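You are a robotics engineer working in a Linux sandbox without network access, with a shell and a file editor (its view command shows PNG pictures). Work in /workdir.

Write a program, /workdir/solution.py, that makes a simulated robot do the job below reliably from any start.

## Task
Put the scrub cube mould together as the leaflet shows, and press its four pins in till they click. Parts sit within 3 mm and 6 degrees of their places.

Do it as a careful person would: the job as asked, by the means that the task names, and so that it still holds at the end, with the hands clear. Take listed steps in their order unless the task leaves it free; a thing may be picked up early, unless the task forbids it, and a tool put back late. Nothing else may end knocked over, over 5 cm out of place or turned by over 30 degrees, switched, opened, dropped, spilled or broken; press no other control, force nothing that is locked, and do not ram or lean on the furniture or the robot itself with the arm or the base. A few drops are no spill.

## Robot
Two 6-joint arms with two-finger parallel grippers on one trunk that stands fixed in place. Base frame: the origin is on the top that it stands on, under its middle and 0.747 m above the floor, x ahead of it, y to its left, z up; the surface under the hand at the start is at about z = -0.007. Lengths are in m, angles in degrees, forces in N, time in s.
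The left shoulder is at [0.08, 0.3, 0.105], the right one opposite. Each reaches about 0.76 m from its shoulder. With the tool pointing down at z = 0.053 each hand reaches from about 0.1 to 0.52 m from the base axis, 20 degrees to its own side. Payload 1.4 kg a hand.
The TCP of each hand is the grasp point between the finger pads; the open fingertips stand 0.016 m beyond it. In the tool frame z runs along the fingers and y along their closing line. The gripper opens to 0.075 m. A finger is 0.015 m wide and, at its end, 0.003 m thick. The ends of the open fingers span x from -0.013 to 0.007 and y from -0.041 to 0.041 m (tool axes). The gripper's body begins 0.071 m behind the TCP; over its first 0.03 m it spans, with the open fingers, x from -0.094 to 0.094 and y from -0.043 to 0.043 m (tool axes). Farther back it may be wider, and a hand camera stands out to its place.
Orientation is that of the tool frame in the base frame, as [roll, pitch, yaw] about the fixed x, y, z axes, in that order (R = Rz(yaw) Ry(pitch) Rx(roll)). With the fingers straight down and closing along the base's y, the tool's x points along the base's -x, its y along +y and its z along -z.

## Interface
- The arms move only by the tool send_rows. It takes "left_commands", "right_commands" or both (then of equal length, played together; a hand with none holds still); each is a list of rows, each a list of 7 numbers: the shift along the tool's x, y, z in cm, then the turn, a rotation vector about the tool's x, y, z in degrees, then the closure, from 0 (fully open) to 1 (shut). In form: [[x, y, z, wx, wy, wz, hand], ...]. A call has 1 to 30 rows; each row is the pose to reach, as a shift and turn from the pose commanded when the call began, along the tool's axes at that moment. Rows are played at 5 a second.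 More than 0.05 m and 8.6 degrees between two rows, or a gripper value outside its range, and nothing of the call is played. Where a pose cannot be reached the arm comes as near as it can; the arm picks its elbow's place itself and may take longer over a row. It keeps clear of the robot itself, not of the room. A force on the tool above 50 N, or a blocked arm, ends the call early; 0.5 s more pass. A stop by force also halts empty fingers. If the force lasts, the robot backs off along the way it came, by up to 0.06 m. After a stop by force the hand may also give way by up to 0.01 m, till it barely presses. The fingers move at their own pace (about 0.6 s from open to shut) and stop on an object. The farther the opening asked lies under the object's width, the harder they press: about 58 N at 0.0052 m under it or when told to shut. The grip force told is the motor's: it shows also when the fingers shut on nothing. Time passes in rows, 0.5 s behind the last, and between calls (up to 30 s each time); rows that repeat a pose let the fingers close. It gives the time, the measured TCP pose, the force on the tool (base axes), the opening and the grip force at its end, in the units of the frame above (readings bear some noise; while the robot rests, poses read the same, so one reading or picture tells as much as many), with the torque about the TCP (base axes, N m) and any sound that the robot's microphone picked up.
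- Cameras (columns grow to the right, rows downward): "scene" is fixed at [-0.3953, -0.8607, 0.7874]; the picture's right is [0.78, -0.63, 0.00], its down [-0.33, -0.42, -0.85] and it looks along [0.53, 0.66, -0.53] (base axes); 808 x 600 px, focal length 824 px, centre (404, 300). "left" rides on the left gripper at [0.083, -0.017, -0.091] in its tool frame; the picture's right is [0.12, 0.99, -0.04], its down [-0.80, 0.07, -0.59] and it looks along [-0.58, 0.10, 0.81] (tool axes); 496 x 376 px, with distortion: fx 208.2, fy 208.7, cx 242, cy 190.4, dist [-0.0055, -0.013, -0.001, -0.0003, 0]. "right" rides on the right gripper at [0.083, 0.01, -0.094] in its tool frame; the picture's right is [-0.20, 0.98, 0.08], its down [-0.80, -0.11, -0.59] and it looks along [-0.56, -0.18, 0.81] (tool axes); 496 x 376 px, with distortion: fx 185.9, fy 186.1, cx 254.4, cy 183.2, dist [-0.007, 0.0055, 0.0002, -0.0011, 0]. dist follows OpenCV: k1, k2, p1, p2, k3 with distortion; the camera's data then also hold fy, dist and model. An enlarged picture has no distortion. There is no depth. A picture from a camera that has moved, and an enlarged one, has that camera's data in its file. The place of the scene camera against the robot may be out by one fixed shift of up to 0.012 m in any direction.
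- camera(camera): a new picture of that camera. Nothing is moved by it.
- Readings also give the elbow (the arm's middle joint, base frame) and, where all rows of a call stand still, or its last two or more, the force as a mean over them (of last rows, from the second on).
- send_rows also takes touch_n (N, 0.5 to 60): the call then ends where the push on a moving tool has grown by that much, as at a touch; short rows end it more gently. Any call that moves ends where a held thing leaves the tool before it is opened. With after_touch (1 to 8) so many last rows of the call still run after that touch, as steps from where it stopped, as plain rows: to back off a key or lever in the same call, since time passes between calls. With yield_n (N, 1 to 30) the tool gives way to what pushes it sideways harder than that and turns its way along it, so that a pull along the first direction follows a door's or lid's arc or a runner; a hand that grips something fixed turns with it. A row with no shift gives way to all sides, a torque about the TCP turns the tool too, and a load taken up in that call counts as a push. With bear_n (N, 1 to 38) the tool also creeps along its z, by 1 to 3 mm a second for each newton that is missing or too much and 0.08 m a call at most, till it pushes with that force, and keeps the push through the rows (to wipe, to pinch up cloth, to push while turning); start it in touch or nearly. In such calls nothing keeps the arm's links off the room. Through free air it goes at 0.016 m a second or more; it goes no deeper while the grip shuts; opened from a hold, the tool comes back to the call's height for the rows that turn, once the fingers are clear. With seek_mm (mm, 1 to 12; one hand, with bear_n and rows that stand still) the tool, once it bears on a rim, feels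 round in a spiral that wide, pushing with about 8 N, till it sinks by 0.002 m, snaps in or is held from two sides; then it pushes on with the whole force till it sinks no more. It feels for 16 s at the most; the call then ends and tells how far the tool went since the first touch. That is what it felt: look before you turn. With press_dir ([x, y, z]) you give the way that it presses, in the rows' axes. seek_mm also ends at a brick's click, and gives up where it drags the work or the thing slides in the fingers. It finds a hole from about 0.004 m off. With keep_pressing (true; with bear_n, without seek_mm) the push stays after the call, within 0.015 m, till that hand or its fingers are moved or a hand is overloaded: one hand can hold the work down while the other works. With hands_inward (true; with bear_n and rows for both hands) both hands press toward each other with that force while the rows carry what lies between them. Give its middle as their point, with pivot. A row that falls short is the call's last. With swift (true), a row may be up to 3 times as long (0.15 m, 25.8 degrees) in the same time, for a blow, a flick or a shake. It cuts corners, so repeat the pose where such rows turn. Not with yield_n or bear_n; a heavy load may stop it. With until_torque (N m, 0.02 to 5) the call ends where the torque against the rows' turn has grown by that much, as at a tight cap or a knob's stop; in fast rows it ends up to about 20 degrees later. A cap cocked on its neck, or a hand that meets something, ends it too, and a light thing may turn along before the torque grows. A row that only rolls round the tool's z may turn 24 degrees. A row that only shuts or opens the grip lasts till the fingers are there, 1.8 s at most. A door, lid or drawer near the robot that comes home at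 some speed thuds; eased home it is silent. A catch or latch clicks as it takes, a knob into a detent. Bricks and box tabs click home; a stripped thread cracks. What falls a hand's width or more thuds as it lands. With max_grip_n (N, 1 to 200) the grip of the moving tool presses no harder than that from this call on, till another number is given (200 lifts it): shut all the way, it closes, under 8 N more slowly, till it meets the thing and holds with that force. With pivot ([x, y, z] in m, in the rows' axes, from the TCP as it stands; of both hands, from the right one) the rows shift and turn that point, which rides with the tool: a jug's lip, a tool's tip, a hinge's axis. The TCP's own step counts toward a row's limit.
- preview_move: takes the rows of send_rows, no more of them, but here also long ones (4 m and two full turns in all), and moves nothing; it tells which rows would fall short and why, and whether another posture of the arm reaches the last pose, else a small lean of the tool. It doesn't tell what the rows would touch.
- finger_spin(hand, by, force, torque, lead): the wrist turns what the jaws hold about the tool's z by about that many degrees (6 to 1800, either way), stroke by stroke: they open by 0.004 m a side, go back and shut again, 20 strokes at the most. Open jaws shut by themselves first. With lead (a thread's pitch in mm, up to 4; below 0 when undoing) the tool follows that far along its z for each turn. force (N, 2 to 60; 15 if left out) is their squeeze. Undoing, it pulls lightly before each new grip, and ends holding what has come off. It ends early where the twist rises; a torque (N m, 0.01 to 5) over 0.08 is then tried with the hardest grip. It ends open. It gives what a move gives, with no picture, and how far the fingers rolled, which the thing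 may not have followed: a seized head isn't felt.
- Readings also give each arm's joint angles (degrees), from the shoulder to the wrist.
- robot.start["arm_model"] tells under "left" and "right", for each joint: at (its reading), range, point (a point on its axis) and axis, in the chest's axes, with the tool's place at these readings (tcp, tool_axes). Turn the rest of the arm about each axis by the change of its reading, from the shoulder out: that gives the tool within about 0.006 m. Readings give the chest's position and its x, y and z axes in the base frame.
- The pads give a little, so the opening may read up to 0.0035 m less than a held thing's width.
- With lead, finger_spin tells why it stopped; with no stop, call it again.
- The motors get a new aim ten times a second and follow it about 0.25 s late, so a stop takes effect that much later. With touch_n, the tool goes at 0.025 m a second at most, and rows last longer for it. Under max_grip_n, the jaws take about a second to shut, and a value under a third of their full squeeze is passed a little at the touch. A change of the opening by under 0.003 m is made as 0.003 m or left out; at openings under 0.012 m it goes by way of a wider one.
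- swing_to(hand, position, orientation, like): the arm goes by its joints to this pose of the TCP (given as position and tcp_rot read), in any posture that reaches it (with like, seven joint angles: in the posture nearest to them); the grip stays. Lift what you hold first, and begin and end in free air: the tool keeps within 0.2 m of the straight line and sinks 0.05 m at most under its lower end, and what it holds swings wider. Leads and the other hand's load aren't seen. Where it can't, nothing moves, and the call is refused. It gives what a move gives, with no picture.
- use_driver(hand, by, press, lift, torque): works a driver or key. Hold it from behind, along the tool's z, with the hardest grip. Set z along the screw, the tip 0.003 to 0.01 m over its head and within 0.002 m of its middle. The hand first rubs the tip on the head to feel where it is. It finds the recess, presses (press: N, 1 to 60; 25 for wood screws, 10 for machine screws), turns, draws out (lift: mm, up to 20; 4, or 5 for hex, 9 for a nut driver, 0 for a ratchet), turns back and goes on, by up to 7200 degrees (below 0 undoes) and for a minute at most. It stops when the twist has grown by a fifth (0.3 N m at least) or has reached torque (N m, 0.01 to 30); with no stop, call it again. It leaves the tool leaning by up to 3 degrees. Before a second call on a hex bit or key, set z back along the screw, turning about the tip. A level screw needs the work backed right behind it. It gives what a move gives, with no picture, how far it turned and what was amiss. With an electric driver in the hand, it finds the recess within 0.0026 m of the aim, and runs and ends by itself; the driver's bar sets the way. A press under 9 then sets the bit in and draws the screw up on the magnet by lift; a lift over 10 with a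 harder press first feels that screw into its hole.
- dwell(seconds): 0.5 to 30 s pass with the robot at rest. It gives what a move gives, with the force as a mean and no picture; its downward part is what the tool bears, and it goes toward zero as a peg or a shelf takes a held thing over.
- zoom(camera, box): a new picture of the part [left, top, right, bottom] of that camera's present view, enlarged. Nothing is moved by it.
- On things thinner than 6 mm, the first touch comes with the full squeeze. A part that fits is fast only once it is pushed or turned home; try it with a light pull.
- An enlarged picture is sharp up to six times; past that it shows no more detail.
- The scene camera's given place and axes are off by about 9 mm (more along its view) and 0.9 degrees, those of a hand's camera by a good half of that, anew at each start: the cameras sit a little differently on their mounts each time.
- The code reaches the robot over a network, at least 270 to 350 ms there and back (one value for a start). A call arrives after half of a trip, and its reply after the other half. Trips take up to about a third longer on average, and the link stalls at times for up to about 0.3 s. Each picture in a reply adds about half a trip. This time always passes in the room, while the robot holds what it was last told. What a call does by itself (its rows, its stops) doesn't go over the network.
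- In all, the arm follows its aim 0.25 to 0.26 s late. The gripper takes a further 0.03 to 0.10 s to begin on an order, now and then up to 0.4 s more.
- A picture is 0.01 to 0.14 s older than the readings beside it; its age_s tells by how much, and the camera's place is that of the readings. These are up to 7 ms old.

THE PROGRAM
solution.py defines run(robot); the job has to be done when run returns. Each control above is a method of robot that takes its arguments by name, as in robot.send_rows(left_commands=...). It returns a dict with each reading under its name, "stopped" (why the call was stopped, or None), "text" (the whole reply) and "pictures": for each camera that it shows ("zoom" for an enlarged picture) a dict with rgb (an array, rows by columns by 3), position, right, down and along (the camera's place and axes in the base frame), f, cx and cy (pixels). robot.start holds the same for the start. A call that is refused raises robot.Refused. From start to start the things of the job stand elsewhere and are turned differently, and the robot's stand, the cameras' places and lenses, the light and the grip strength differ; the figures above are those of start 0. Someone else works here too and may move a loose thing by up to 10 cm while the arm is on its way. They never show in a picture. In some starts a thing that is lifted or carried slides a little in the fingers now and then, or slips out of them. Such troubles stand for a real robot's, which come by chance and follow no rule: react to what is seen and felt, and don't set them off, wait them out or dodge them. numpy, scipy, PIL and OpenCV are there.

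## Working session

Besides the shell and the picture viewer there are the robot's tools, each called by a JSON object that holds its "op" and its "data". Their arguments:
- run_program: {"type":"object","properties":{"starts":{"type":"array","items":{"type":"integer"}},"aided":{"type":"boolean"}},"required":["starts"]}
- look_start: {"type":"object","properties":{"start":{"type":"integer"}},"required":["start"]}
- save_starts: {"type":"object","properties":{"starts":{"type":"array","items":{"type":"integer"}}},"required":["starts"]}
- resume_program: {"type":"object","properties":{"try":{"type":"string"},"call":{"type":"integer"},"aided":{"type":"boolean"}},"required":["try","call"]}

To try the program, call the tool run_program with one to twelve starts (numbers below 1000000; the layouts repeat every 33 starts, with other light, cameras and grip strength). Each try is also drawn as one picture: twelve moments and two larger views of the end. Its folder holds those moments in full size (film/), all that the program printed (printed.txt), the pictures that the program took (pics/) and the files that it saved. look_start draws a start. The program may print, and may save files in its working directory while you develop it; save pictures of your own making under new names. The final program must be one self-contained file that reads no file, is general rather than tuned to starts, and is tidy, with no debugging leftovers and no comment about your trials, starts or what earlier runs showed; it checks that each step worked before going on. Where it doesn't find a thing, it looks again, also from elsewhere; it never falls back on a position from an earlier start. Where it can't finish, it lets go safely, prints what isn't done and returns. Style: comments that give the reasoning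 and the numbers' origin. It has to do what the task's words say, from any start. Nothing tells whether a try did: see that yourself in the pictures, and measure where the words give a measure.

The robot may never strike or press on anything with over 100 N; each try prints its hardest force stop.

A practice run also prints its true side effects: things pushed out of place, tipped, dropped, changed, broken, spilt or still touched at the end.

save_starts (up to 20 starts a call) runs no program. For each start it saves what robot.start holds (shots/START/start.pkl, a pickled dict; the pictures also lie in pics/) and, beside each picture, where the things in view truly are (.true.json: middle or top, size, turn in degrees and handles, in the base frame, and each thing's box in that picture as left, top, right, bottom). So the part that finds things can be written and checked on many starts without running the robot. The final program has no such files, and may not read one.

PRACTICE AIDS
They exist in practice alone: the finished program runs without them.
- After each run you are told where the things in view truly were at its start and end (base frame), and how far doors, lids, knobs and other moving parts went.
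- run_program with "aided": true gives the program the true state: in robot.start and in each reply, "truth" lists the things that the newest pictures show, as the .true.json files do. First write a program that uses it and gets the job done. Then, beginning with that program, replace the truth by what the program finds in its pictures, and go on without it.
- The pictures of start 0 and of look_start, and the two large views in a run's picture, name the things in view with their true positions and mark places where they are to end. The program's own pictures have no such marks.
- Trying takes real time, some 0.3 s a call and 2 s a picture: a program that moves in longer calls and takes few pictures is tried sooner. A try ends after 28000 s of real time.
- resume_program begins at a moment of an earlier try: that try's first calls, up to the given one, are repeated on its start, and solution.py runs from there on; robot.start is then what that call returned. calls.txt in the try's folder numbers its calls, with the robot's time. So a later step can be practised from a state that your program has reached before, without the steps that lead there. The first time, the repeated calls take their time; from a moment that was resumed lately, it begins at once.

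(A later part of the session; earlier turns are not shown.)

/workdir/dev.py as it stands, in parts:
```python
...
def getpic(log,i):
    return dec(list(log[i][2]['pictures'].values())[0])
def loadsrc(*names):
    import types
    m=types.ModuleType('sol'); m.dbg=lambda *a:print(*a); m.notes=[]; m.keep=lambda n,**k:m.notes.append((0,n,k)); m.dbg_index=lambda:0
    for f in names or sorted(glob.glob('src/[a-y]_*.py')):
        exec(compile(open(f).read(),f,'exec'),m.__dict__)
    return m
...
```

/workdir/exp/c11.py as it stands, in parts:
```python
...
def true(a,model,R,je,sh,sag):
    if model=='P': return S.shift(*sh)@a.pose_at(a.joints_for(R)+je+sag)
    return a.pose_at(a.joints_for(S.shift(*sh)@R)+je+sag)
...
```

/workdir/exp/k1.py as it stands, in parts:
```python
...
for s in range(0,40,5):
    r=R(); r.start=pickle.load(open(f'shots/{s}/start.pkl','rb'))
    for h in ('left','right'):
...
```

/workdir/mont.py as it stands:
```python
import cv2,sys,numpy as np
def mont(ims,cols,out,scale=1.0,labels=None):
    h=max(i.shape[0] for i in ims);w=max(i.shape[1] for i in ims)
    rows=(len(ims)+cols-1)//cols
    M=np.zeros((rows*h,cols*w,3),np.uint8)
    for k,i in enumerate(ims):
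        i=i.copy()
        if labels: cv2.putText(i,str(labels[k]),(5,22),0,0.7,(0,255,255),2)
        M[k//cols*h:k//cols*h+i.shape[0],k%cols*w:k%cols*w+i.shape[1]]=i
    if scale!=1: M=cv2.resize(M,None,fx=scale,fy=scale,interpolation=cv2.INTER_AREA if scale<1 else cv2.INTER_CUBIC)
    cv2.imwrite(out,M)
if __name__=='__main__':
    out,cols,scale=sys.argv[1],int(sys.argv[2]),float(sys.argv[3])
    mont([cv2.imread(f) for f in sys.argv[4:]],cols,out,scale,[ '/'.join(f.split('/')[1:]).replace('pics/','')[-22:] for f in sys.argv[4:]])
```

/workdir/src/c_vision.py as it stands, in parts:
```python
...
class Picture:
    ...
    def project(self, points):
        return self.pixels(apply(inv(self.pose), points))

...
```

```bash
cd /workdir && cat pr.sh && ./pr.sh 027_start30 340 700 'plate|steer|rel ' | cut -c1-220 | head -120
```

```text
#!/bin/bash
# pr.sh run from to [exclude regex]
cut -c1-190 runs/$1/printed.txt | sed 's/ *$//' | awk -F'[][]' -v a=$2 -v b=$3 '$2>=a && $2<=b' | grep -Ev "${4:-^$}" | sed -E 's/ +/ /g'
[348] pin [181.81 630.67 -1.75] [ 1. -0.07 -0.02] [0.94 0.65] [1.18 0.65] miss 0.1
[352] pin [135.87 534.52 35.92] [-0.1 -0.01 1. ] [0.91 0.54] [ 0.02 -0.02] miss 0.2
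[356] pin [115.3 476.21 -1.99] [0.71 0.7 0.01] [0.9 0.7] [1.1 0.72] miss 0.0
[356] SETBACK no arm can take the pin from where it is
[362] find mould [-0.98 0.17 0.49 -0.04 0.56 -0.3 ] [0.87 0.3 0.11 0.09 0.45 0.33 0.87]
[372] pin [182.2 631.7 -0.81] [ 1. -0.07 -0.03] [0.96 0.63] [1.21 0.63] miss 0.1
[376] pin [135.67 535.58 36.35] [-0.09 -0.02 1. ] [0.89 0.55] [ 0.02 -0.02] miss 0.1
[380] pin [115.05 476.31 -1.88] [0.71 0.7 0.01] [0.9 0.68] [1.1 0.7] miss 0.0
[380] SETBACK no arm can take the pin from where it is
[386] find mould [ 0.07 -0.08 -0.06 -0. 0.06 0.01] [0.88 0.29 0.11 0.09 0.45 0.34 0.88]
[396] pin [181.93 630.77 -2.17] [ 1. -0.07 -0.02] [0.95 0.64] [1.19 0.64] miss 0.1
[400] pin [135.71 534.29 35.31] [-0.09 -0.01 1. ] [0.93 0.54] [ 0.02 -0.02] miss 0.0
[404] pin [115.01 475.88 -1.84] [0.71 0.7 0.01] [0.91 0.68] [1.12 0.71] miss 0.0
[404] MOVE pin left -57.3 [115.01 475.88 -1.84] lean 110 w 8 [ 0. 30.] [-257.57 1.55 -5.21] [-0.3 0.17 -0.94]
[406] refit [ 0.48 -0.16 1.74 -0.5 0.62 0.44] 0.85
[408] refit [-0.28 -0.54 0.85 -0.07 0.16 -0.24] 0.78
[413] straddle over 15 away 3.7 [-0.73 -3.35 -0.22] [-1.3 0.3 2.1]
[416] gripped 7.0 [-2.43 -2.11 -0.75 -0.79 1.02 0.7 ]
[418] held [-2.37 -0.18 -0.53 0.01 3.02 -0.07] 0.24
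[418] DELIVER -inf
[418] LAY -9.2 [243.65 475.84 4.55] [1. 0.09 0. ]
[420] held [-2.01 -0.64 3.87 0.08 -3.24 0.13] 0.24
[422] laid [-0.38 0.34 18.81] [-4.5 -1.5 23.7]
[425] MOVE pin left -9.4 [243.65 475.84 4.55] lean 62 w 18 [0. 0.] [ 83.01 -87.98 35.43] [ 0.47 -0. -0.88]
[427] refit [ -9.57 3.98 -7.46 0.04 0.18 -10.75] 0.46
[429] refit [ 0.5 -0.19 1.15 0.02 0.24 -0.14] 0.37
[429] SETBACK the pin isn't where it was
[436] find mould [ 0.02 -0.24 0.08 0.03 -0.04 -0.04] [0.87 0.87 0.11 0.09 0.49 0.33 0.87]
[438] TRAY moved [43.99 -1.45 -0.68 0.01 0.24 -0.37]
[443] pin [152.84 534.77 0.34] [-0.98 -0.05 -0.18] [0.66 0.89] [0.66 0.93] miss 0.3
[448] pin [235.69 479.93 7.34] [ 0.76 0.02 -0.65] [0.54 0.81] [0.54 0.82] miss 0.2
[456] pin [181.73 630.7 -1.75] [ 1. -0.07 -0.02] [0.94 0.62] [1.18 0.62] miss 0.2
[456] MOVE pin left -7.2 [235.69 479.93 7.34] lean 105 w 18 [0. 0.] [-434.45 111.64 -9.95] [ 0.43 -0. -0.9 ]
[458] refit [-1.46 -2.24 1.59 0.01 0.06 0.07] 0.84
[460] refit [ 0.05 -0.03 1.09 0.14 0.27 -0.02] 0.82
[463] straddle over 26 away 0.0 [ 0.43 -0.15 0.09] [0.3 1.5 0.5]
[464] gripped 16.6 [ 0.37 -0.52 -0.05 -0.06 -0.17 0.05]
[466] held [-0.79 -0.23 0.23 0.04 -0.46 0.13] 0.73
[466] DELIVER -inf
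[466] LAY -6.2 [337.76 661.58 -0.42] [-0.91 0.42 0. ]
[469] held [-0.74 -0.17 0.16 0.01 0.28 -0.08] 0.75
[471] laid [ 0.47 -0.33 -3. ] [1.1 0.6 0.6]
[474] MOVE pin left -12.4 [337.76 661.58 -0.42] lean 54 w 18 [0. 0.] [-83.01 87.98 35.43] [ 0.59 -0. -0.81]
[476] refit [ 1.34 1.61 -4.29 -0.05 -0.07 1.7 ] 0.96
[478] refit [-0.13 -0.37 -0.51 -0.12 -0.34 -0. ] 0.97
[480] straddle over 22 away 0.0 [0.2 0.27 1.56] [-0.4 -0.3 1.1]
[481] gripped 17.0 [ 0.31 0.05 1.74 0.23 0.41 -0.12]
[483] held [ 1.01 -0.12 0.37 0.03 -0.52 -0.02] 0.89
[483] DELIVER -4.3
[487] held [ 0.55 -0.14 1.05 0.09 -0.44 -0.22] 0.91
[487] mould [-0.15 -0.5 0.62 -0.08 -0.2 -0.01] 0.88
[490] held [ 0.71 -0.06 1.13 0.01 -2.72 -0.03] 0.91
[490] mould [-0.11 -0.07 -0.5 -0.09 -0.14 0.07] 0.80
[493] held [ 0.37 0. 1.31 0.02 -1.49 -0.07] 0.96
[493] mould [-0.47 0.11 0.04 0.01 0.02 0.25] 0.78
[496] held [ 0.41 -0.02 1.31 0.02 -1.65 -0.06] 0.95
[496] mould [-0.09 0.36 0.21 0. 0.03 -0.04] 0.79
[499] held [ 0.38 0. 1.32 0.02 -1.56 -0.07] 0.95
[499] mould [-0.16 0.03 0.13 0.02 -0. -0.01] 0.78
[502] held [ 0.27 0.02 1.43 0.01 -1.31 -0.05] 0.90
[502] mould [ 0.46 -0.16 -0.21 0.02 0.18 0.03] 0.83
[502] at [1.56 0.43 3.81] [-2.8 -0.2 8.1]
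[503] deeper [-0.87 -0.65 -4.56] [-1. -1. 9.5]
[509] mould [-0.69 -1.14 -1.84 -0.14 0.02 -0.1 ] 0.87
[511] mould [ 0.46 0.52 0.12 0.1 -0.04 -0.04] 0.88
[513] mould [ 0.33 0. -0.2 -0.04 0.04 -0.02] 0.88
[515] push 4 [ 0.15 0.95 -9.57] [ 0.8 -0.2 2.3] None
[516] push 8 [-0.03 -0.23 -9.6 ] [0.7 0.6 8.9] None
[517] push 12 [ 0. 0.7 -9.92] [-2. 2.1 9.9] None
[518] push 16 [ 0.05 0.33 -10.35] [-2. 1. 15.] None
[519] push 20 [ 0.09 0.1 -14.91] [-2.6 0.6 15.1] snap
[520] push 24 [ -1.21 0.68 -16.45] [ 4.4 -2. 25.3] None
[521] push 28 [ -0.1 -0.29 -15.7 ] [-2.5 0.9 25.5] None
[525] mould [-0.32 0.69 0.75 0.25 0.01 -0.13] 0.86
[525] rises pin [-9.78] 0.90
[525] MOVE pin left -53.4 [152.84 534.77 0.34] lean 75 w 8 [-3. 0.] [-420.2 82.7 -8.71] [-0.4 0.49 -0.78]
[527] refit [ 0.32 -0.69 1.88 -0.07 -0.05 -0.48] 0.90
[529] refit [-0.43 0.45 -0.24 0.17 0.99 1.49] 0.90
[535] straddle over 17 away 0.3 [11.71 18.82 20.68] [-0.6 -2.8 7.6]
[537] refit [ 0.38 0.69 0.09 -0.54 2.55 3.28] 0.90
[539] straddle over 17 away 0.3 [3.1 9.61 7.39] [ 0.2 -2.4 0.8]
[541] refit [-2.17 -0.5 -1.03 -1.31 6.6 7.13] 0.83
[544] straddle over 17 away 0.3 [4.3 9.47 9.64] [-1.9 -2.1 5. ]
[546] refit [ 1.02 -2. 1.32 -0.08 0.24 9.05] 0.33
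[546] SETBACK the pin isn't where it was
[553] find mould [ 0.31 -0.28 0.72 0.14 0.08 -0.02] [0.87 0.87 0.12 0.12 0.45 0.32 0.87]
[555] TRAY moved [ 9.88 33.99 -0.49 -0.01 0.26 -6.26]
[559] pin [181.9 638.82 -2.22] [ 1. -0.07 -0.03] [0.93 0.65] [1.17 0.65] miss 0.3
[563] pin [142.62 552.75 1.55] [-0.95 -0.31 0.01] [0.61 0.96] [0.61 1.19] miss 0.1
[563] MOVE pin left -45.4 [142.62 552.75 1.55] lean 90 w 8 [3. 0.] [-363.63 133.03 -4.63] [ 0.01 0.5 -0.87]
[566] refit [ 2.4 0.48 -1.77 0.03 -0.11 -0.38] 0.96
[568] refit [-0.78 0.51 0.41 0.05 0.18 0.28] 0.97
[570] straddle over 15 away 0.1 [-1.11 -0.14 3.88] [-1.8 -3.2 5.4]
[573] gripped 6.7 [-1.11 2.03 1.75 0.85 0.39 0.15]
[575] held [-0.52 -0.1 5.34 0. 2.22 -0.3 ] 0.92
[575] DELIVER -inf
[575] LAY -7.0 [365.48 593.35 4.55] [-0.85 0.52 0. ]
[577] held [-0.49 0.09 5.39 -0.02 2.06 -0.59] 0.92
[579] laid [ 0.08 -0.72 -4.16] [2. 0.3 0.7]
[582] MOVE pin left -9.7 [365.48 593.35 4.55] lean 62 w 18 [0. 0.] [ 83.01 -87.98 35.43] [ 0.47 -0. -0.88]
[585] refit [ 1.51 0.72 -3.19 0.06 0. -0.04] 0.84
[587] refit [ 0.97 -0.75 -0.89 0.03 0.02 -0.28] 0.86
[590] straddle over 22 away 0.0 [-0.04 0.23 1.16] [-0.4 -0.7 1.1]
[591] gripped 17.0 [-0.29 -0.29 0.77 -0.01 -0.1 0.33]
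[593] held [-0.83 -0.03 1.28 -0.08 -2.66 0.33] 0.83
[593] DELIVER -3.7
[598] held [-0.44 -0.07 0.92 -0.01 -3.49 0.05] 0.84
[598] mould [ 3.65 0.45 0.14 -0.33 -0.45 0.44] 0.76
[601] held [-0.19 -0.26 0.42 0.04 -0.28 -0.05] 0.81
[601] mould [-1.09 -0.2 0.57 0.25 0.19 0.74] 0.67
[604] held [-0.21 -0.23 0.46 0.04 -0.77 -0.04] 0.85
[604] mould [ 0.8 -0.11 0.73 0.37 -0.13 -0.3 ] 0.81
[607] held [-0.12 -0.24 0.34 0.05 -0.72 -0.06] 0.86
[607] mould [ 0.72 -0.01 0.42 0.43 -0.08 -0.52] 0.80
[610] held [-0.95 0.03 1.55 -0.06 -3.46 0.23] 0.92
[610] mould [-0.91 1.36 -0.21 -0.01 -0. 0.51] 0.73
[610] at [ 2.4 0.96 -1. ] [0.6 4.5 3.5]
[616] mould [-0.75 -1.27 -2.5 -0.62 0.1 -0.94] 0.89
[618] mould [-0.03 -0.21 0.13 -0.16 -0.05 0.1 ] 0.90
[620] mould [ 0.09 -0.07 -0.15 -0.05 0.06 -0. ] 0.90
```

```bash
cd /workdir && cat src/i_hands.py
```

```text
# ---------------------------------------------------------------- handling

HOVER = 0.004  # the gap at which a hand or its load is steered over the place where it is to go down
# Where a part is tried in turn when it doesn't go in: mm along the pads, mm across them, degrees of yaw. The camera
# tells least of a pin's tip along the pads, and of a plate's far end, which the fingers hide.
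PIN_TRIES = [(0, 0, 0), (0, 0, 0), (2.5, 0, 0), (-2.5, 0, 0), (5, 0, 0), (-5, 0, 0)]
PLATE_TRIES = [(0, 0, 0), (0, 0, 0), (0, 0, 0.4), (0, 0, -0.4), (0, 0.8, 0), (0, -0.8, 0), (1.2, 0, 0), (-1.2, 0, 0)]
UPRIGHT_COSINE = math.cos(8 * DEG)
IN_PADS = (1, 0, 1, 0, 1, 0)  # the shifts and the turn that a part is free to make between the pads


def steer(arm, measure, tolerance, points=(TIPS,), rounds=5):
    """Bring the tool to the goal that measure gives each time anew, till these points of it are near enough."""
    for _ in range(rounds):
        goal = measure()
        misses = apply(arm.pose, points) - apply(goal, points)
        dbg("   steer", misses.ravel() / MM)
        if norm(misses[:, :2]).max() < tolerance and np.abs(misses[:, Z]).max() < tolerance + 1.5 * MM:
            break
        (arm.slide if norm(misses).max() > 0.007 else arm.nudge)(goal)
        tolerance *= 1.15
    return goal


def check_grip(arm):
    # The thinnest part is 4 mm thick, and the pads give by about one.
    if arm.held is not None and arm.width < 1.5 * MM:
        name, arm.held = arm.held.name, None
        raise Setback(f"the {name} has slipped out of the fingers")


def feet(shape):
    """A pin's tip, or the two ends of a plate's lower edge."""
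    if shape.name == "pin":
        return np.array([(0, 0, PIN_TIP * shape.unit)])
    return np.array([(-shape.half_length, 0, 0), (shape.half_length, 0, 0)])


class Hands(Bench):
    def __init__(self, robot):
        super().__init__(robot)
        self.move = None  # the last one begun
        self.known = set()  # the kinds of parts that have been looked for since anything may have moved them
        self.taken = []  # the parts as they were when they were picked off the table

    def refit(self, arm, part, reach):
        """Note and give the pose of a loose part as the hand's camera now sees it."""
        pin, others = part.shape.name == "pin", self.others(part) + self.other_hand(arm)[:1]
        picture = arm.look(apply(part.pose, 1.3 * part.shape.points) if pin else None)
        if pin or part.pose[Z, Z] < UPRIGHT_COSINE:
            attitude = frame(part.pose[:3, :3])
            place, share = fit_near([picture], [Part(part.shape, attitude)], frame(origin=part.pose[:3, 3]),
                                    (4, 4, 1.5, 0.7, 0.7, 6), reach, others)
            pose = place @ attitude
        else:
            # What one arm has seen may be as much as 8 mm elsewhere for the other.
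            guesses = part.pose @ shift(y=np.array([0, -reach, reach]) * MM)
            pose, _ = best_fit([picture], part.shape, guesses, STANDING_DOUBTS, 6, others)
            pose, share = fit_standing(picture, part.shape, pose, others, doubt=MM)
        dbg("refit", gap(part.pose, pose) / np.repeat([MM, DEG], 3), "%.2f" % share)
        if share < (0.4 if pin else 0.5):
            raise Setback(f"the {part.shape.name} isn't where it was")
        part.pose[:] = pose
        return pose

    def straddle(self, arm, part, grip):
        """Bring the open fingers down round a loose part, from high above it. Gives the pose meant for the tool."""
        tool = self.refit(arm, part, 7) @ grip
        heights = np.arange(0, LIFT, MM)
        over = heights[room_for_hand(arm, raised(tool, heights), 0, hulls_of([part])) < HOVER + 2 * MM].max(initial=0.012)
        # Beside a wall, the hand comes down well away from it, so as not to land on its top, and then goes up to it.
        sides = raised(tool, over) @ shift(y=np.array([-HOVER, HOVER]))
        away = np.diff(np.minimum(room_for_hand(arm, sides, arm.opening, self.boxes(arm, part)), HOVER))[0] / 2
        for aside in (0, 0, 1.5 * MM, -1.5 * MM):
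            arm.slide(raised(tool, over) @ shift(y=away))
            tool = self.refit(arm, part, 2) @ grip
            aim = tool @ shift(y=aside - away / 4)
            steer(arm, lambda: raised(aim, over), (0.9 if part.shape.name == "pin" else 1.2) * MM)
            arm.sink(aim, 2.5 * MM, way_up(aim))
            miss = apply(arm.pose, TIPS) - apply(aim, TIPS)
            dbg("straddle", "over %.0f away %.1f" % (over / MM, away / MM), miss / MM, arm.force)
            if miss @ way_up(aim) < 5.5 * MM and norm(miss) < 9 * MM:
                steer(arm, lambda: aim, (1.2 if part.shape.name == "pin" else 2.5) * MM, rounds=2)
                return tool
        raise Setback(f"the fingers have met something beside the {part.shape.name}")

    def pick(self, move):
        arm, part, shape, grip = move.arm, move.part, move.part.shape, move.grip @ move.kind.offset
        dbg("MOVE", shape.name, move.arm.hand, "%.1f" % move.merit, move.part.pose[:3, 3] / MM, "lean", round(math.acos(min(1, -move.grip[Z, Z])) / DEG), "w", round(move.kind.width / MM), twist(move.kind.offset)[[1, 5]] / (MM, DEG), (inv(self.base) @ move.goal)[:3, 3] / MM, (part.pose @ grip)[Z, :3])
        self.move = move
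        arm.failures.append(part.pose @ grip)
        self.travel(arm, arm.joints_for(raised(part.pose @ grip, LIFT)), opening=move.kind.opening)
        tool = self.straddle(arm, part, grip)
        arm.set_opening(0.0)
        dbg("gripped", arm.width / MM, gap(tool, arm.pose) / np.repeat([MM, DEG], 3))
        if abs(arm.width + MM - move.kind.width) > 1.5 * MM + 0.05 * move.kind.width:
            arm.set_opening(move.kind.opening)
            raise Setback(f"the fingers haven't closed on the {shape.name} as they should")
        self.forget(part)
        arm.held, arm.hold = shape, motion(twist(inv(arm.pose) @ tool) * IN_PADS) @ inv(move.grip)
        if self.handing:
            self.other(arm).held = None
            self.other(arm).set_opening(FULL_OPENING)
            self.part_hands()
        else:
            self.taken.append(part)
            self.withdraw(arm, tool)
        check_grip(arm)
        arm.failures.pop()

    def shove(self, move):
        arm, part = move.arm, move.part
        dbg("SHOVE", part.shape.name, arm.hand, "%.1f" % move.merit, part.pose[:3, 3] / MM, move.goal[:3, 3] / MM, (part.pose @ move.grip)[:3, Z])
        arm.failures.append(part.pose @ move.grip)
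        self.travel(arm, arm.joints_for(raised(part.pose @ move.grip, LIFT)), opening=0.0)
        tool = self.straddle(arm, part, move.grip)
        way, spot = unit(gap(part.pose, move.goal)[:3]), apply(inv(self.see_tray(arm.look())[0]), part.pose[:3, 3])
        # Sinking fingertips would jam the part against the tray, which is light and mustn't be dragged along.
        for goal in straight(tool, shift(z=3 * MM) @ move.goal @ move.grip, 0.02, 5 * DEG):
            arm.slide(goal, 0.005)
            dragged = (apply(self.see_tray(arm.look())[0], spot) - part.pose[:3, 3]) @ way
            dbg("shoved", gap(goal, arm.pose)[:3] / MM, arm.force, "%.1f" % (dragged / MM))
            if dragged > 0.01 and norm(spot) < 0.2:
                break
        arm.relax()
        self.withdraw(arm, arm.pose)
        self.known = set()

    def part_hands(self):
        """End a handover: the empty hand draws back and goes out of the way."""
        for arm in self.arms:
            if self.handing and arm.held is None:
                self.withdraw(arm, arm.pose)
                self.park(arm)
        self.handing = False

    def let_go(self, arm):
        with contextlib.suppress(Setback):
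            arm.slide(arm.pose)
        arm.held = None
        arm.set_opening(min(arm.width + GAPE, FULL_OPENING))
        self.withdraw(arm, arm.pose)

    def withdraw(self, arm, start):
        """Raise the hand over this pose as far as it reaches, by LIFT at most."""
        poses = raised(start, np.linspace(0, LIFT, 11))
        arm.slide(poses[max(0, np.cumprod(arm.slack(arm.joints_for(poses)) > 0).sum() - 1)], 0.008)

    def see_held(self, arm, picture=None):
        """The pose in the tool of the held part, which may have slid and turned in the plane of the pads."""
        shape, reach = arm.held, 6
        check_grip(arm)
        if shape.name == "pin":
            picture, reach = arm.look(apply(arm.pose @ arm.hold, 1.3 * shape.points)), 2
        elif picture is None:
            picture = arm.look()
        members = [Part(shape, arm.hold)]
        # The camera looks along the pads, so the grip tells the part's tilt better than a picture, unless it has slid.
        pose, share = fit([picture], members, arm.pose, (2, 0.3, 2, 0.2, 3 if shape.name == "pin" else 1, 0.3), reach, self.mould())
        slid = None, 0
        for x, z, angle in sorted(grid((0, -4, 4, -8, 8), (0, -4, 4, 8, 12), (0, -8, 8, -16, 16)).T, key=norm):
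            guess = arm.pose @ shift(x * MM, 0, z * MM) @ turn(Y, angle * DEG)
            slid = best_of([slid, fit([picture], members, guess, (3, 0.3, 3, 0.2, 4, 0.3), reach, self.mould())])
            if max(share, slid[1]) > 0.68:
                break
        dbg("held", twist(inv(arm.pose) @ pose) / np.repeat([MM, DEG], 3), "%.2f" % share)
        if slid[1] < max(share + 0.04, 0.6 if shape.name == "pin" else 0.45):
            if share < 0.45:
                raise Setback(f"the {shape.name} can't be made out between the fingers")
            slip, lasting = twist(inv(arm.pose) @ pose), (shape.name != "pin", 0, 0, 0, 0, 0)
        else:
            slip, lasting = twist(inv(arm.pose) @ slid[0]), IN_PADS
            dbg("slid", slip / np.repeat([MM, DEG], 3), "%.2f" % slid[1])
        seen, arm.hold = motion(slip) @ arm.hold, motion(slip * lasting) @ arm.hold
        return seen

    def glance_at_held(self, arm):
        """The same, where it will do to go by the grip if the fingers hide the part."""
        check_grip(arm)
        with contextlib.suppress(Setback):
            return self.see_held(arm)
        return arm.hold

    def see_mould(self, picture, reach, load=()):
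        base, share = fit_near([picture], self.built, self.base, (4, 4, 3, 0.5, 0.5, 1.5), reach, load)
        dbg("mould", twist(inv(self.base) @ base) / np.repeat([MM, DEG], 3), "%.2f" % share)
        if share < 0.55:
            raise Setback("the mould isn't where it was")
        self.base = base

    def place(self, arm, seat):
        """Set the held part into this seat of the mould."""
        shape, ends = arm.held, feet(arm.held)
        if shape.name == "pin":
            depth, tries, play = (-HEAD_HALF - PIN_TIP - PIN_PROUD) * self.unit, PIN_TRIES, 2.5 * MM
        else:
            depth, tries, play = GROOVE_DEPTH * self.unit if PLATES[shape.name][4] else shape.height, PLATE_TRIES, 1 * MM

        def seated(reach=2):
            """The tool's pose with the part in its seat. Both are seen from one place, so the camera's errors drop out."""
            picture = arm.look()
            hold = self.see_held(arm, picture)
            self.see_mould(picture, reach, [Part(shape, arm.pose @ hold)])
            return self.base @ seat @ inv(hold)

        arm.failures.append(self.base @ seat @ inv(arm.hold))
        self.travel(arm, arm.joints_for(shift(z=LIFT) @ self.base @ seat @ inv(arm.hold)))
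        self.forget_clicks()
        drift = 0
        for forth, aside, yaw in np.array(tries) * (MM, MM, DEG):
            goal = seated(6)
            across = unit(goal[:3, Y] * (1, 1, 0))
            along = np.cross(across, (0, 0, 1))
            over = np.r_[(forth - drift) * along + aside * across + (0, 0, depth + HOVER), 0, 0, yaw]
            arm.slide(shift(z=2 * MM) @ nudged(goal, over))
            goal = steer(arm, lambda: nudged(seated(), over), 0.75 * MM, apply(arm.hold, ends))
            # 7 mm too far makes the soft arm push with about 3 N.
            arm.sink(goal, depth + HOVER + 0.007)
            # Little is seen of a part that is in, so the hold measured before is the truer one.
            hold, goal = arm.hold, seated(3)
            misses = apply(arm.pose @ arm.hold, ends) - apply(goal @ arm.hold, ends)
            dbg("   at", (misses @ np.c_[along, across, (0, 0, 1)]).ravel() / MM, arm.force)
            if self.clicked() or misses[:, Z].max() < min(0.6 * depth, 0.012) and norm(misses[:, :2].mean(0)) < 4.5 * MM:
                if shape.name == "pin" and misses[0, Z] > 1.5 * MM:
                    # A pin that has only caught in the mouth of its hole would lean over when it is let go.
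                    arm.push(arm.command, (2, 4, 6, 8, 8), apply(arm.hold, ends[0]))
                    dbg("   deeper", (apply(arm.pose @ arm.hold, ends) - apply(goal @ arm.hold, ends)).ravel() / MM, arm.force)
                    arm.relax()
                self.built.append(Part(shape, seat))
                self.unchecked = True
                self.let_go(arm)
                return
            # The arm doesn't go quite straight down, and will stray in the same way the next time.
            drift += np.clip((misses.mean(0) @ along - forth) / 2, -play, play)
            arm.hold = hold
            arm.slide(shift(z=depth + 2 * HOVER - misses[:, Z].min()) @ arm.pose)
        raise Setback(f"the {shape.name} doesn't go in")

    def clicked(self):
        return any(arm.heard_click for arm in self.arms)

    def forget_clicks(self):
        for arm in self.arms:
            arm.heard_click = False

    def easiest_goal(self, arm, goals, merits):
        """Of these places for the held part, each with a merit of its own: the best, as (merit, pose)."""
        choices = [easiest(arm, arm.held, [goal], inv(arm.hold)[None], arm.width + GAPE, self.boxes(arm)) for goal in goals]
        return max(((ease[0] + merit, pose[0]) for (ease, pose), merit in zip(choices, merits)), key=lambda choice: choice[0])

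    def put_back(self, arm):
        """Put the held part down where such a part has been taken from or, failing that, on the bare table."""
        places = [part.pose for part in self.taken[::-1] if part.shape is arm.held]
        x, y, yaw, roll = grid(np.arange(0.13, 0.35, 0.05), np.arange(-0.45, 0.46, 0.075), range(0, 180, 45), (-90, 0, 90))
        spare = shift(x, y) @ turn(Z, yaw * DEG) @ turn(X, roll * DEG)
        spare = shift(z=self.table - apply(spare, arm.held.points)[..., Z].min(1)) @ spare
        neighbours = np.less(rooms_round(apply(spare, arm.held.points), 0, self.boxes(arm)), 0.015).sum(0)
        spare = spare[neighbours == 1]  # the table itself
        self.lay_down(arm, [*places, *spare], [*-np.arange(len(places)), *[LAST_RESORT] * len(spare)])
        self.known = set()

    def lay_down(self, arm, places, merits):
        """Put the held part down at the best of these places."""
        merit, pose = self.easiest_goal(arm, places, merits)
        if merit == -np.inf:
            raise Setback(f"the {arm.held.name} can't be put down as it is held")
        dbg("LAY", "%.1f" % merit, pose[:3, 3] / MM, pose[:3, Z])
        goal = pose @ inv(arm.hold)
        arm.failures.append(goal)
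        self.travel(arm, arm.joints_for(raised(goal, LIFT)))
        goal = pose @ inv(self.glance_at_held(arm))
        # The pegs that hold a plate in its tray are 12 mm high.
        steer(arm, lambda: raised(goal, 0.012 + HOVER), 1 * MM, rounds=1 if arm.held.name == "pin" else 4)
        arm.sink(goal, 0.005, way_up(goal))
        dbg("laid", gap(goal, arm.pose)[:3] / MM, arm.force)
        self.loose.append(Part(arm.held, unspun(pose) if arm.held.name == "pin" else pose))
        self.let_go(arm)
        arm.failures.pop()

    def press(self, point, most):
        """Push down on this point of the mould with the shut fingertips, with this force at most, till after a click."""
        hover = 9 * MM  # a pin may stand some millimetres higher than it should
        tools = shift(*point) @ pointing_down(np.arange(0, 360, 15) * DEG) @ shift(PINCH[X, 3], 0, -FINGERTIP - hover)
        merits = np.array([ease(arm, self.base @ tools, 0, self.boxes(arm), 0.012) - norm(apply(self.base, point) - arm.shoulder[:3, 3])
                           for arm in self.arms])
        if merits.max() == -np.inf:
            raise Setback("no hand reaches the place to press")
        arm, tool = self.arms[merits.max(1).argmax()], tools[merits.max(0).argmax()]
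        arm.failures.append(self.base @ tool)
        self.travel(arm, arm.joints_for(shift(z=0.012) @ self.base @ tool), opening=0.0)

        def measure(reach=2):
            self.see_mould(arm.look(), reach)
            return self.base @ tool

        arm.slide(shift(z=2 * MM) @ measure(6))
        arm.sink(steer(arm, measure, 1.0 * MM), hover)
        rest, since_click = arm.command.copy(), 0
        for force in range(4, most + 1, 4):
            arm.push(rest, (force - 2, force))
            off = arm.tips_under(0.8 * force) - apply(self.base @ tool, TIPS)
            dbg("push", force, off / MM, arm.force, arm.reply.get("heard"))
            # The click comes up to 2 mm before the end. Over 8 mm off, the fingertips are about to slide from the pin.
            since_click += self.clicked()
            if since_click > 2 or norm(off[:2]) > 0.008 or off[Z] < -hover - 0.016:
                break
            # The load bends the arm aside, and the fingertips would tip the pin over with them.
            rest[:3, 3] = *(rest[:2, 3] - np.clip(1.5 * off[:2], -4 * MM, 4 * MM)), arm.reading[Z, 3]
        arm.relax()
        self.withdraw(arm, arm.pose)

    def inspect(self, part):
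        """The pose of a part of the mould in the frame of its seat, seen from a slant; None if it isn't there."""
        shape, middle = part.shape, apply(self.base @ part.pose, part.shape.points.mean(0))
        arm = self.arm_for(middle)
        slant = (lambda sights: sights[:, Z]) if shape.name == "pin" else lambda sights: np.abs(sights @ (self.base @ part.pose)[:3, Y])
        self.view(arm, middle, (0.24, 0.28), lambda postures, sights: slant(sights))
        picture = arm.look(apply(self.base, self.built[0].shape.points))
        self.see_mould(picture, 6)
        rest = [Part(other.shape, self.base @ other.pose) for other in self.built if other is not part]
        guesses = self.base @ part.pose @ shift(z=np.array([0, 5, 10, -5, -10]) * MM)
        pose, share = best_fit([picture], shape, guesses, (0.5, 0.3, 5, 0.3, 2, 0.2), 3, rest)
        dbg("rises", shape.name, (apply(inv(self.base @ part.pose) @ pose, feet(shape)) - feet(shape))[:, Z] / MM, "%.2f" % share)
        return inv(self.base @ part.pose) @ pose if share > 0.55 else None
```

```bash
cd /workdir && ls runs/027_start30/ runs/027_start30/film | head -40; cat tr.py | head -30; ./pr.sh 027_start30 0 60 'plate|steer' | head; ./pr.sh 027_start30 320 348 'plate|steer'
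```

```text
runs/027_start30/:
calls.txt
film
film.png
log.pkl
pics
printed.txt
solution.py

runs/027_start30/film:
00_0s.png
01_46s.png
02_108s.png
03_154s.png
04_254s.png
05_365s.png
06_582s.png
07_817s.png
08_1021s.png
09_1216s.png
10_1507s.png
11_1758s.png
"""tr.py run [name] [from to]: changes of the true poses, by call"""
import sys
from dev import *
log,notes=loadlog('runs/'+sys.argv[1]); name=sys.argv[2] if len(sys.argv)>2 else ''
a,b=(int(sys.argv[3]),int(sys.argv[4])) if len(sys.argv)>4 else (0,9999)
seen=set()
for i,l in enumerate(log):
    for t in l[2].get('truth',[]):
        k=(t['name'],tuple(t['centre']),t.get('tilt'))
        if name in t['name'] and k not in seen:
            seen.add(k)
            if a<=i<=b: print(i,t['name'],t['centre'],'yaw',t.get('yaw'),'tilt',t.get('tilt'),t.get('foot_top_z'))
[21] tips [-3.61 -0.28 -0.59] 0.9951511712429603
[21] calib right [273.1 214.28 8.68] -85.1 scale 0.9914 worst 2.3 [ 0.03 -1.15 -0.1 0.31 3.26 -4. ]
[41] tips [-3.78 1.26 -2.8 ] 0.9982157628940117
[41] calib left [257.15 222.84 8.33] -84.6 scale 0.9992 worst 3.6 [ 0.02 -0.12 -0.27 2.74 1.07 3.8 ]
[43] MOVE side wall left -0.0 [297.45 480.83 -7.27] lean 0 w 10 [0. 0.] [ -0. -63. -9.95] [-0. -0. -1.]
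[45] refit [-0.88 -2.5 0.03 -0.01 0.28 -0.68] 0.79
[47] refit [-0.05 -0.01 0.22 -0.15 0.29 0.1 ] 0.87
[48] straddle over 29 away 0.0 [ 0.45 -0.85 0.37] [0. 0.4 1. ]
[49] gripped 9.6 [-0.56 -0.8 -0.29 0.16 -0.58 -0.11]
[51] held [-0.05 -0.18 -0.02 -0.14 0.17 -0.31] 0.87
[320] mould [ 0.01 0.22 -0.07 0. 0.02 -0.02] 0.91
[322] push 4 [-0.43 1.4 -7.21] [ 0. -2. 7.5] None
[323] push 8 [ 0.05 -0.14 -7.17] [-0.1 0.9 4.4] None
[324] push 12 [-0.28 0.46 -9.64] [1.9 3. 9.8] None
[325] push 16 [ -0.15 0.75 -10.35] [-0.3 0.6 13.6] None
[326] push 20 [ -0.88 0.58 -11.34] [-1.6 1.8 15.4] None
[327] push 24 [ -1.11 0.31 -12.13] [ 0.5 2. 22.1] None
[328] push 28 [ -1.27 0.73 -16.71] [-3.2 1.1 20.2] snap
[329] push 32 [ -2.94 0.72 -17.96] [-1.4 2.2 30.7] None
[330] push 36 [ -2.97 0.5 -17.95] [-2.7 1.1 35.3] None
[334] mould [ 0.93 0.57 -1.32 -0.16 0.41 -0.3 ] 0.76
[334] rises pin [-8.73] 0.30
[334] SETBACK no arm can take the pin from where it is
[339] find mould [ 1.38 2.03 1.26 0.13 -0.81 0.39] [0.89 0.89 0.12 0.07 0.89 0.48 0.29]
[348] pin [181.81 630.67 -1.75] [ 1. -0.07 -0.02] [0.94 0.65] [1.18 0.65] miss 0.1
```

View /workdir/shots/30/pics/000_scene.png

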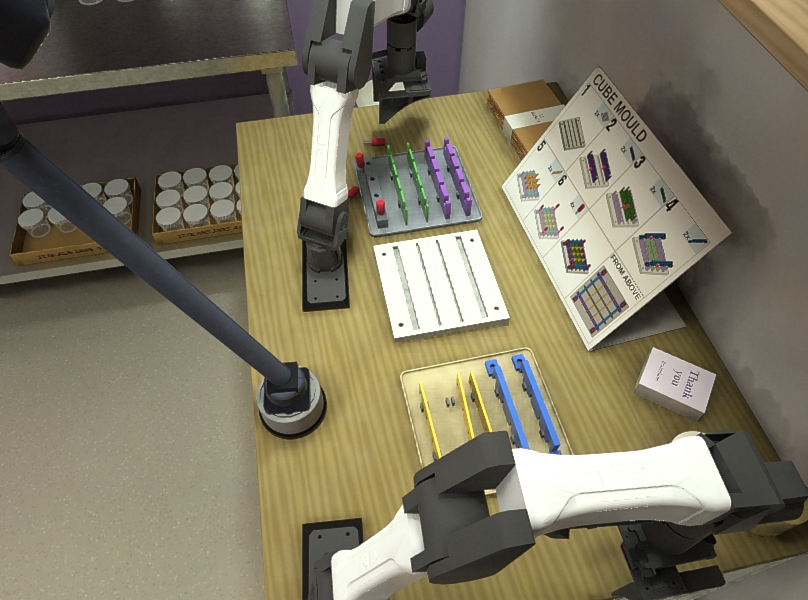

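```bash
cd /workdir && python3 - <<'E'
import json,glob,numpy as np
for s in range(33):
    t=json.load(open(f'shots/{s}/pics/000_scene.true.json'))
    th=t if isinstance(t,list) else t.get('things',t)
    if s==0: print([x['name'] for x in th]); print(th[0])
    d={}
    for x in th: d.setdefault(x['name'],x)
    print(s, ' '.join(f"{k[:14]}:{np.round(v['centre'][:2],3).tolist()}/{v.get('yaw')}" for k,v in d.items() if any(w in k for w in ('base','tray','leaflet'))))
E
```

```text
['side wall', 'side wall', 'long divider', 'long divider', 'end wall', 'end wall', 'cross divider', 'cross divider', 'cross divider', 'locking pin', 'locking pin', 'locking pin', 'locking pin', 'mould end tray', 'mould side tray', 'card pack']
{'name': 'side wall', 'centre': [0.346, 0.238, 0.02], 'size': [0.185, 0.009, 0.043], 'yaw': -92.0, 'tilt': 0, 'foot_top_z': [-0.002, 0.042], 'box': [315, 238, 375, 299]}
0 mould end tray:[0.3, -0.286]/-95.0 mould side tra:[0.303, 0.24]/-92.0
1 mould side tra:[0.304, 0.268]/-96.0 mould end tray:[0.268, -0.219]/-101.0
2 mould side tra:[0.296, 0.308]/-91.0 mould end tray:[0.281, -0.191]/-91.0
3 mould end tray:[0.305, -0.234]/-83.0 mould side tra:[0.257, 0.272]/-84.0
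4 mould side tra:[0.33, 0.329]/-95.0 mould end tray:[0.297, -0.185]/-91.0
5 mould side tra:[0.343, 0.347]/-96.0 mould end tray:[0.283, -0.221]/-91.0
6 mould end tray:[0.305, -0.28]/-85.0 mould side tra:[0.254, 0.239]/-85.0
7 mould end tray:[0.29, -0.136]/-99.0 mould side tra:[0.287, 0.429]/-91.0
8 mould side tra:[0.338, 0.366]/-95.0 mould end tray:[0.312, -0.149]/-90.0 mould base:[0.306, 0.112]/-95.0
9 mould side tra:[0.328, 0.376]/-92.0 mould end tray:[0.329, -0.158]/-89.0 mould base:[0.309, 0.121]/-92.0
10 mould side tra:[0.31, 0.382]/-90.0 mould end tray:[0.316, -0.126]/-99.0 mould base:[0.298, 0.127]/-90.0
11 mould side tra:[0.344, 0.328]/-95.0 mould end tray:[0.297, -0.182]/-100.0
12 mould end tray:[0.3, -0.326]/-96.0 mould side tra:[0.324, 0.23]/-94.0
13 mould end tray:[0.335, -0.289]/-92.0 mould side tra:[0.266, 0.253]/-84.0
14 mould side tra:[0.293, 0.463]/-87.0 mould end tray:[0.294, -0.089]/-97.0
15 mould side tra:[0.321, 0.303]/-96.0 mould end tray:[0.28, -0.236]/-97.0
16 mould side tra:[0.307, 0.308]/-95.0 mould end tray:[0.253, -0.251]/-87.0
17 mould side tra:[0.311, 0.291]/-90.0 mould end tray:[0.329, -0.221]/-92.0
18 mould end tray:[0.307, -0.23]/-91.0 mould side tra:[0.283, 0.291]/-87.0
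19 mould end tray:[0.304, -0.243]/-92.0 mould side tra:[0.304, 0.258]/-91.0
20 mould end tray:[0.345, -0.251]/-103.0 mould side tra:[0.276, 0.289]/-84.0
21 mould end tray:[0.307, -0.298]/-90.0 mould side tra:[0.289, 0.222]/-90.0
22 mould side tra:[0.336, 0.239]/-95.0 mould end tray:[0.29, -0.304]/-88.0
23 mould side tra:[0.318, 0.316]/-91.0 mould end tray:[0.314, -0.229]/-102.0 mould base:[0.302, 0.061]/-91.0
24 mould side tra:[0.298, 0.471]/-90.0
25 mould side tra:[0.328, 0.28]/-92.0 mould end tray:[0.282, -0.254]/-96.0
26 mould side tra:[0.306, 0.446]/-90.0 mould end tray:[0.302, -0.1]/-96.0
27 mould side tra:[0.311, 0.284]/-95.0 mould end tray:[0.254, -0.24]/-94.0
28 mould side tra:[0.334, 0.265]/-94.0 mould end tray:[0.3, -0.252]/-97.0
29 mould side tra:[0.317, 0.372]/-95.0 mould end tray:[0.27, -0.17]/-96.0 mould base:[0.284, 0.119]/-95.0
30 mould side tra:[0.255, 0.478]/-84.0 mould end tray:[0.307, -0.057]/-83.0
31 mould end tray:[0.29, -0.275]/-98.0 mould side tra:[0.306, 0.239]/-93.0
32 mould side tra:[0.322, 0.349]/-94.0 mould end tray:[0.274, -0.182]/-95.0
```

```bash
cd /workdir && cat dev.py | head -60; cat > exp/r1.py <<'E'
import sys,pickle; sys.path.insert(0,'.')
from dev import *
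import cv2, numpy as np
S=loadsrc()
g=S if isinstance(S,dict) else vars(S)
ims=[]
for s in map(int,sys.argv[1:]):
    st=pickle.load(open(f'shots/{s}/start.pkl','rb'))
    p=g['Picture'](st['pictures']['scene']); im=np.ascontiguousarray(st['pictures']['scene']['rgb'][...,::-1]).copy()
    def line(a,b,c):
        uv=p.project(np.linspace(a,b,20)); cv2.polylines(im,[np.int32(uv)],False,c,1)
    for y in (0.53,0.63,0.73,0.83):
        line((-0.3,y,0.15),(0.16,y,0.15),(0,0,255))
    line((0.16,0.53,0.15),(0.16,1,0.15),(0,0,255))
    for y in (0.53,0.63,0.73,0.83): line((0,y,0),(0.5,y,0),(255,0,0))
    cv2.putText(im,str(s),(560,30),0,1,(0,255,255),2)
    ims.append(im[:330,:620])
while len(ims)%3: ims.append(0*ims[0])
cv2.imwrite('v/r1.png',np.vstack([np.hstack(ims[i:i+3]) for i in range(0,len(ims),3)]))
E
python3 exp/r1.py 12 21 0 7 14 24 26 30 6 13 3 10
```

```text
import sys,json,pickle,glob,cv2,numpy as np
sys.path.insert(0,'src')
from mont import mont
np.set_printoptions(precision=4,suppress=True,linewidth=200)
def loadpic(path):
    d=json.load(open(path+'.json')); d={k:(np.array(v) if isinstance(v,list) else v) for k,v in d.items()}
    d['rgb']=cv2.imread(path+'.png')[:,:,::-1].copy(); return d
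def rundir(n):
    return glob.glob('runs/%03d_*'%int(n))[0] if str(n).isdigit() else n
def loadlog(n):
    return pickle.load(open(rundir(n)+'/log.pkl','rb'))
def dec(p):
    p=dict(p); p['rgb']=cv2.imdecode(np.frombuffer(p['rgb'],np.uint8),1)[:,:,::-1].copy(); return p
def getpic(log,i):
    return dec(list(log[i][2]['pictures'].values())[0])
def loadsrc(*names):
    import types
    m=types.ModuleType('sol'); m.dbg=lambda *a:print(*a); m.notes=[]; m.keep=lambda n,**k:m.notes.append((0,n,k)); m.dbg_index=lambda:0
    for f in names or sorted(glob.glob('src/[a-y]_*.py')):
        exec(compile(open(f).read(),f,'exec'),m.__dict__)
    return m
def drawol(im,o,k=1):
    for uv,f in zip(o.uv,getattr(o,'found',np.ones(len(o.uv),bool))):
        cv2.circle(im,tuple(np.int32(((uv+0.5)*k-0.5)*16)),10,(0,255,0) if f else (0,0,255),-1,cv2.LINE_AA,4)
def bgr(p,k=1):
    return cv2.resize(np.clip(p.rgb,0,255).astype(np.uint8)[:,:,::-1],None,fx=k,fy=k,interpolation=cv2.INTER_CUBIC)
class Replay:
    """a fake robot that hands out logged pictures"""
    def __init__(s,log):
        s.log=log; s.start=dict(log[0][2]); s.start['pictures']={k:dec(v) for k,v in s.start['pictures'].items()}
    def zoom(s,**k): return {'pictures':{'zoom':getpic(s.log,s.i)}}
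    def look(s,arm,i):
        j=i
        while 'left_position' not in s.log[j][2]: j-=1
        arm.read(s.log[j][2]); s.i=i; p=arm.look(); p.index=i; return p
def truth(log,name,upto=None):
    for l in log[:upto][::-1] if upto else log:
        t=[t for t in l[2].get('truth',[]) if t['name']==name]
        if t: return t
def drawfit(im,note,k=1,index=None):
    for i,uv,found in note['uv']:
        if index is None or i==index:
            for p,f in zip(uv,found): cv2.circle(im,tuple(np.int32(((p+0.5)*k-0.5)*16)),10,(0,255,0) if f else (0,0,255),-1,cv2.LINE_AA,4)
def pics(S,log,notes):
    """index -> Picture as the program had it"""
    out={}
    for i,n,k in notes:
        if n=='pic':
            p=S.Picture(getpic(log,i),k['gains']); p.pose=k['pose']; p.index=i; p.note=k
            if 'hidden' in k: p.hidden=np.unpackbits(k['hidden'])[:p.hidden.size].reshape(p.hidden.shape)
            else:
              for piece in S.gripper_pieces(k['width']): p.hide(S.apply(S.inv(k['mount']),piece),0.0015)
            out[i]=p
    return out
def alltruth(log):
    T={}
    for l in log:
        for t in l[2].get('truth',[]): T[t['name'],tuple(t['centre'])]=t
    return list(T.values())
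def scatter(x,y,c=None,size=(520,420),equal=False,name=''):
```

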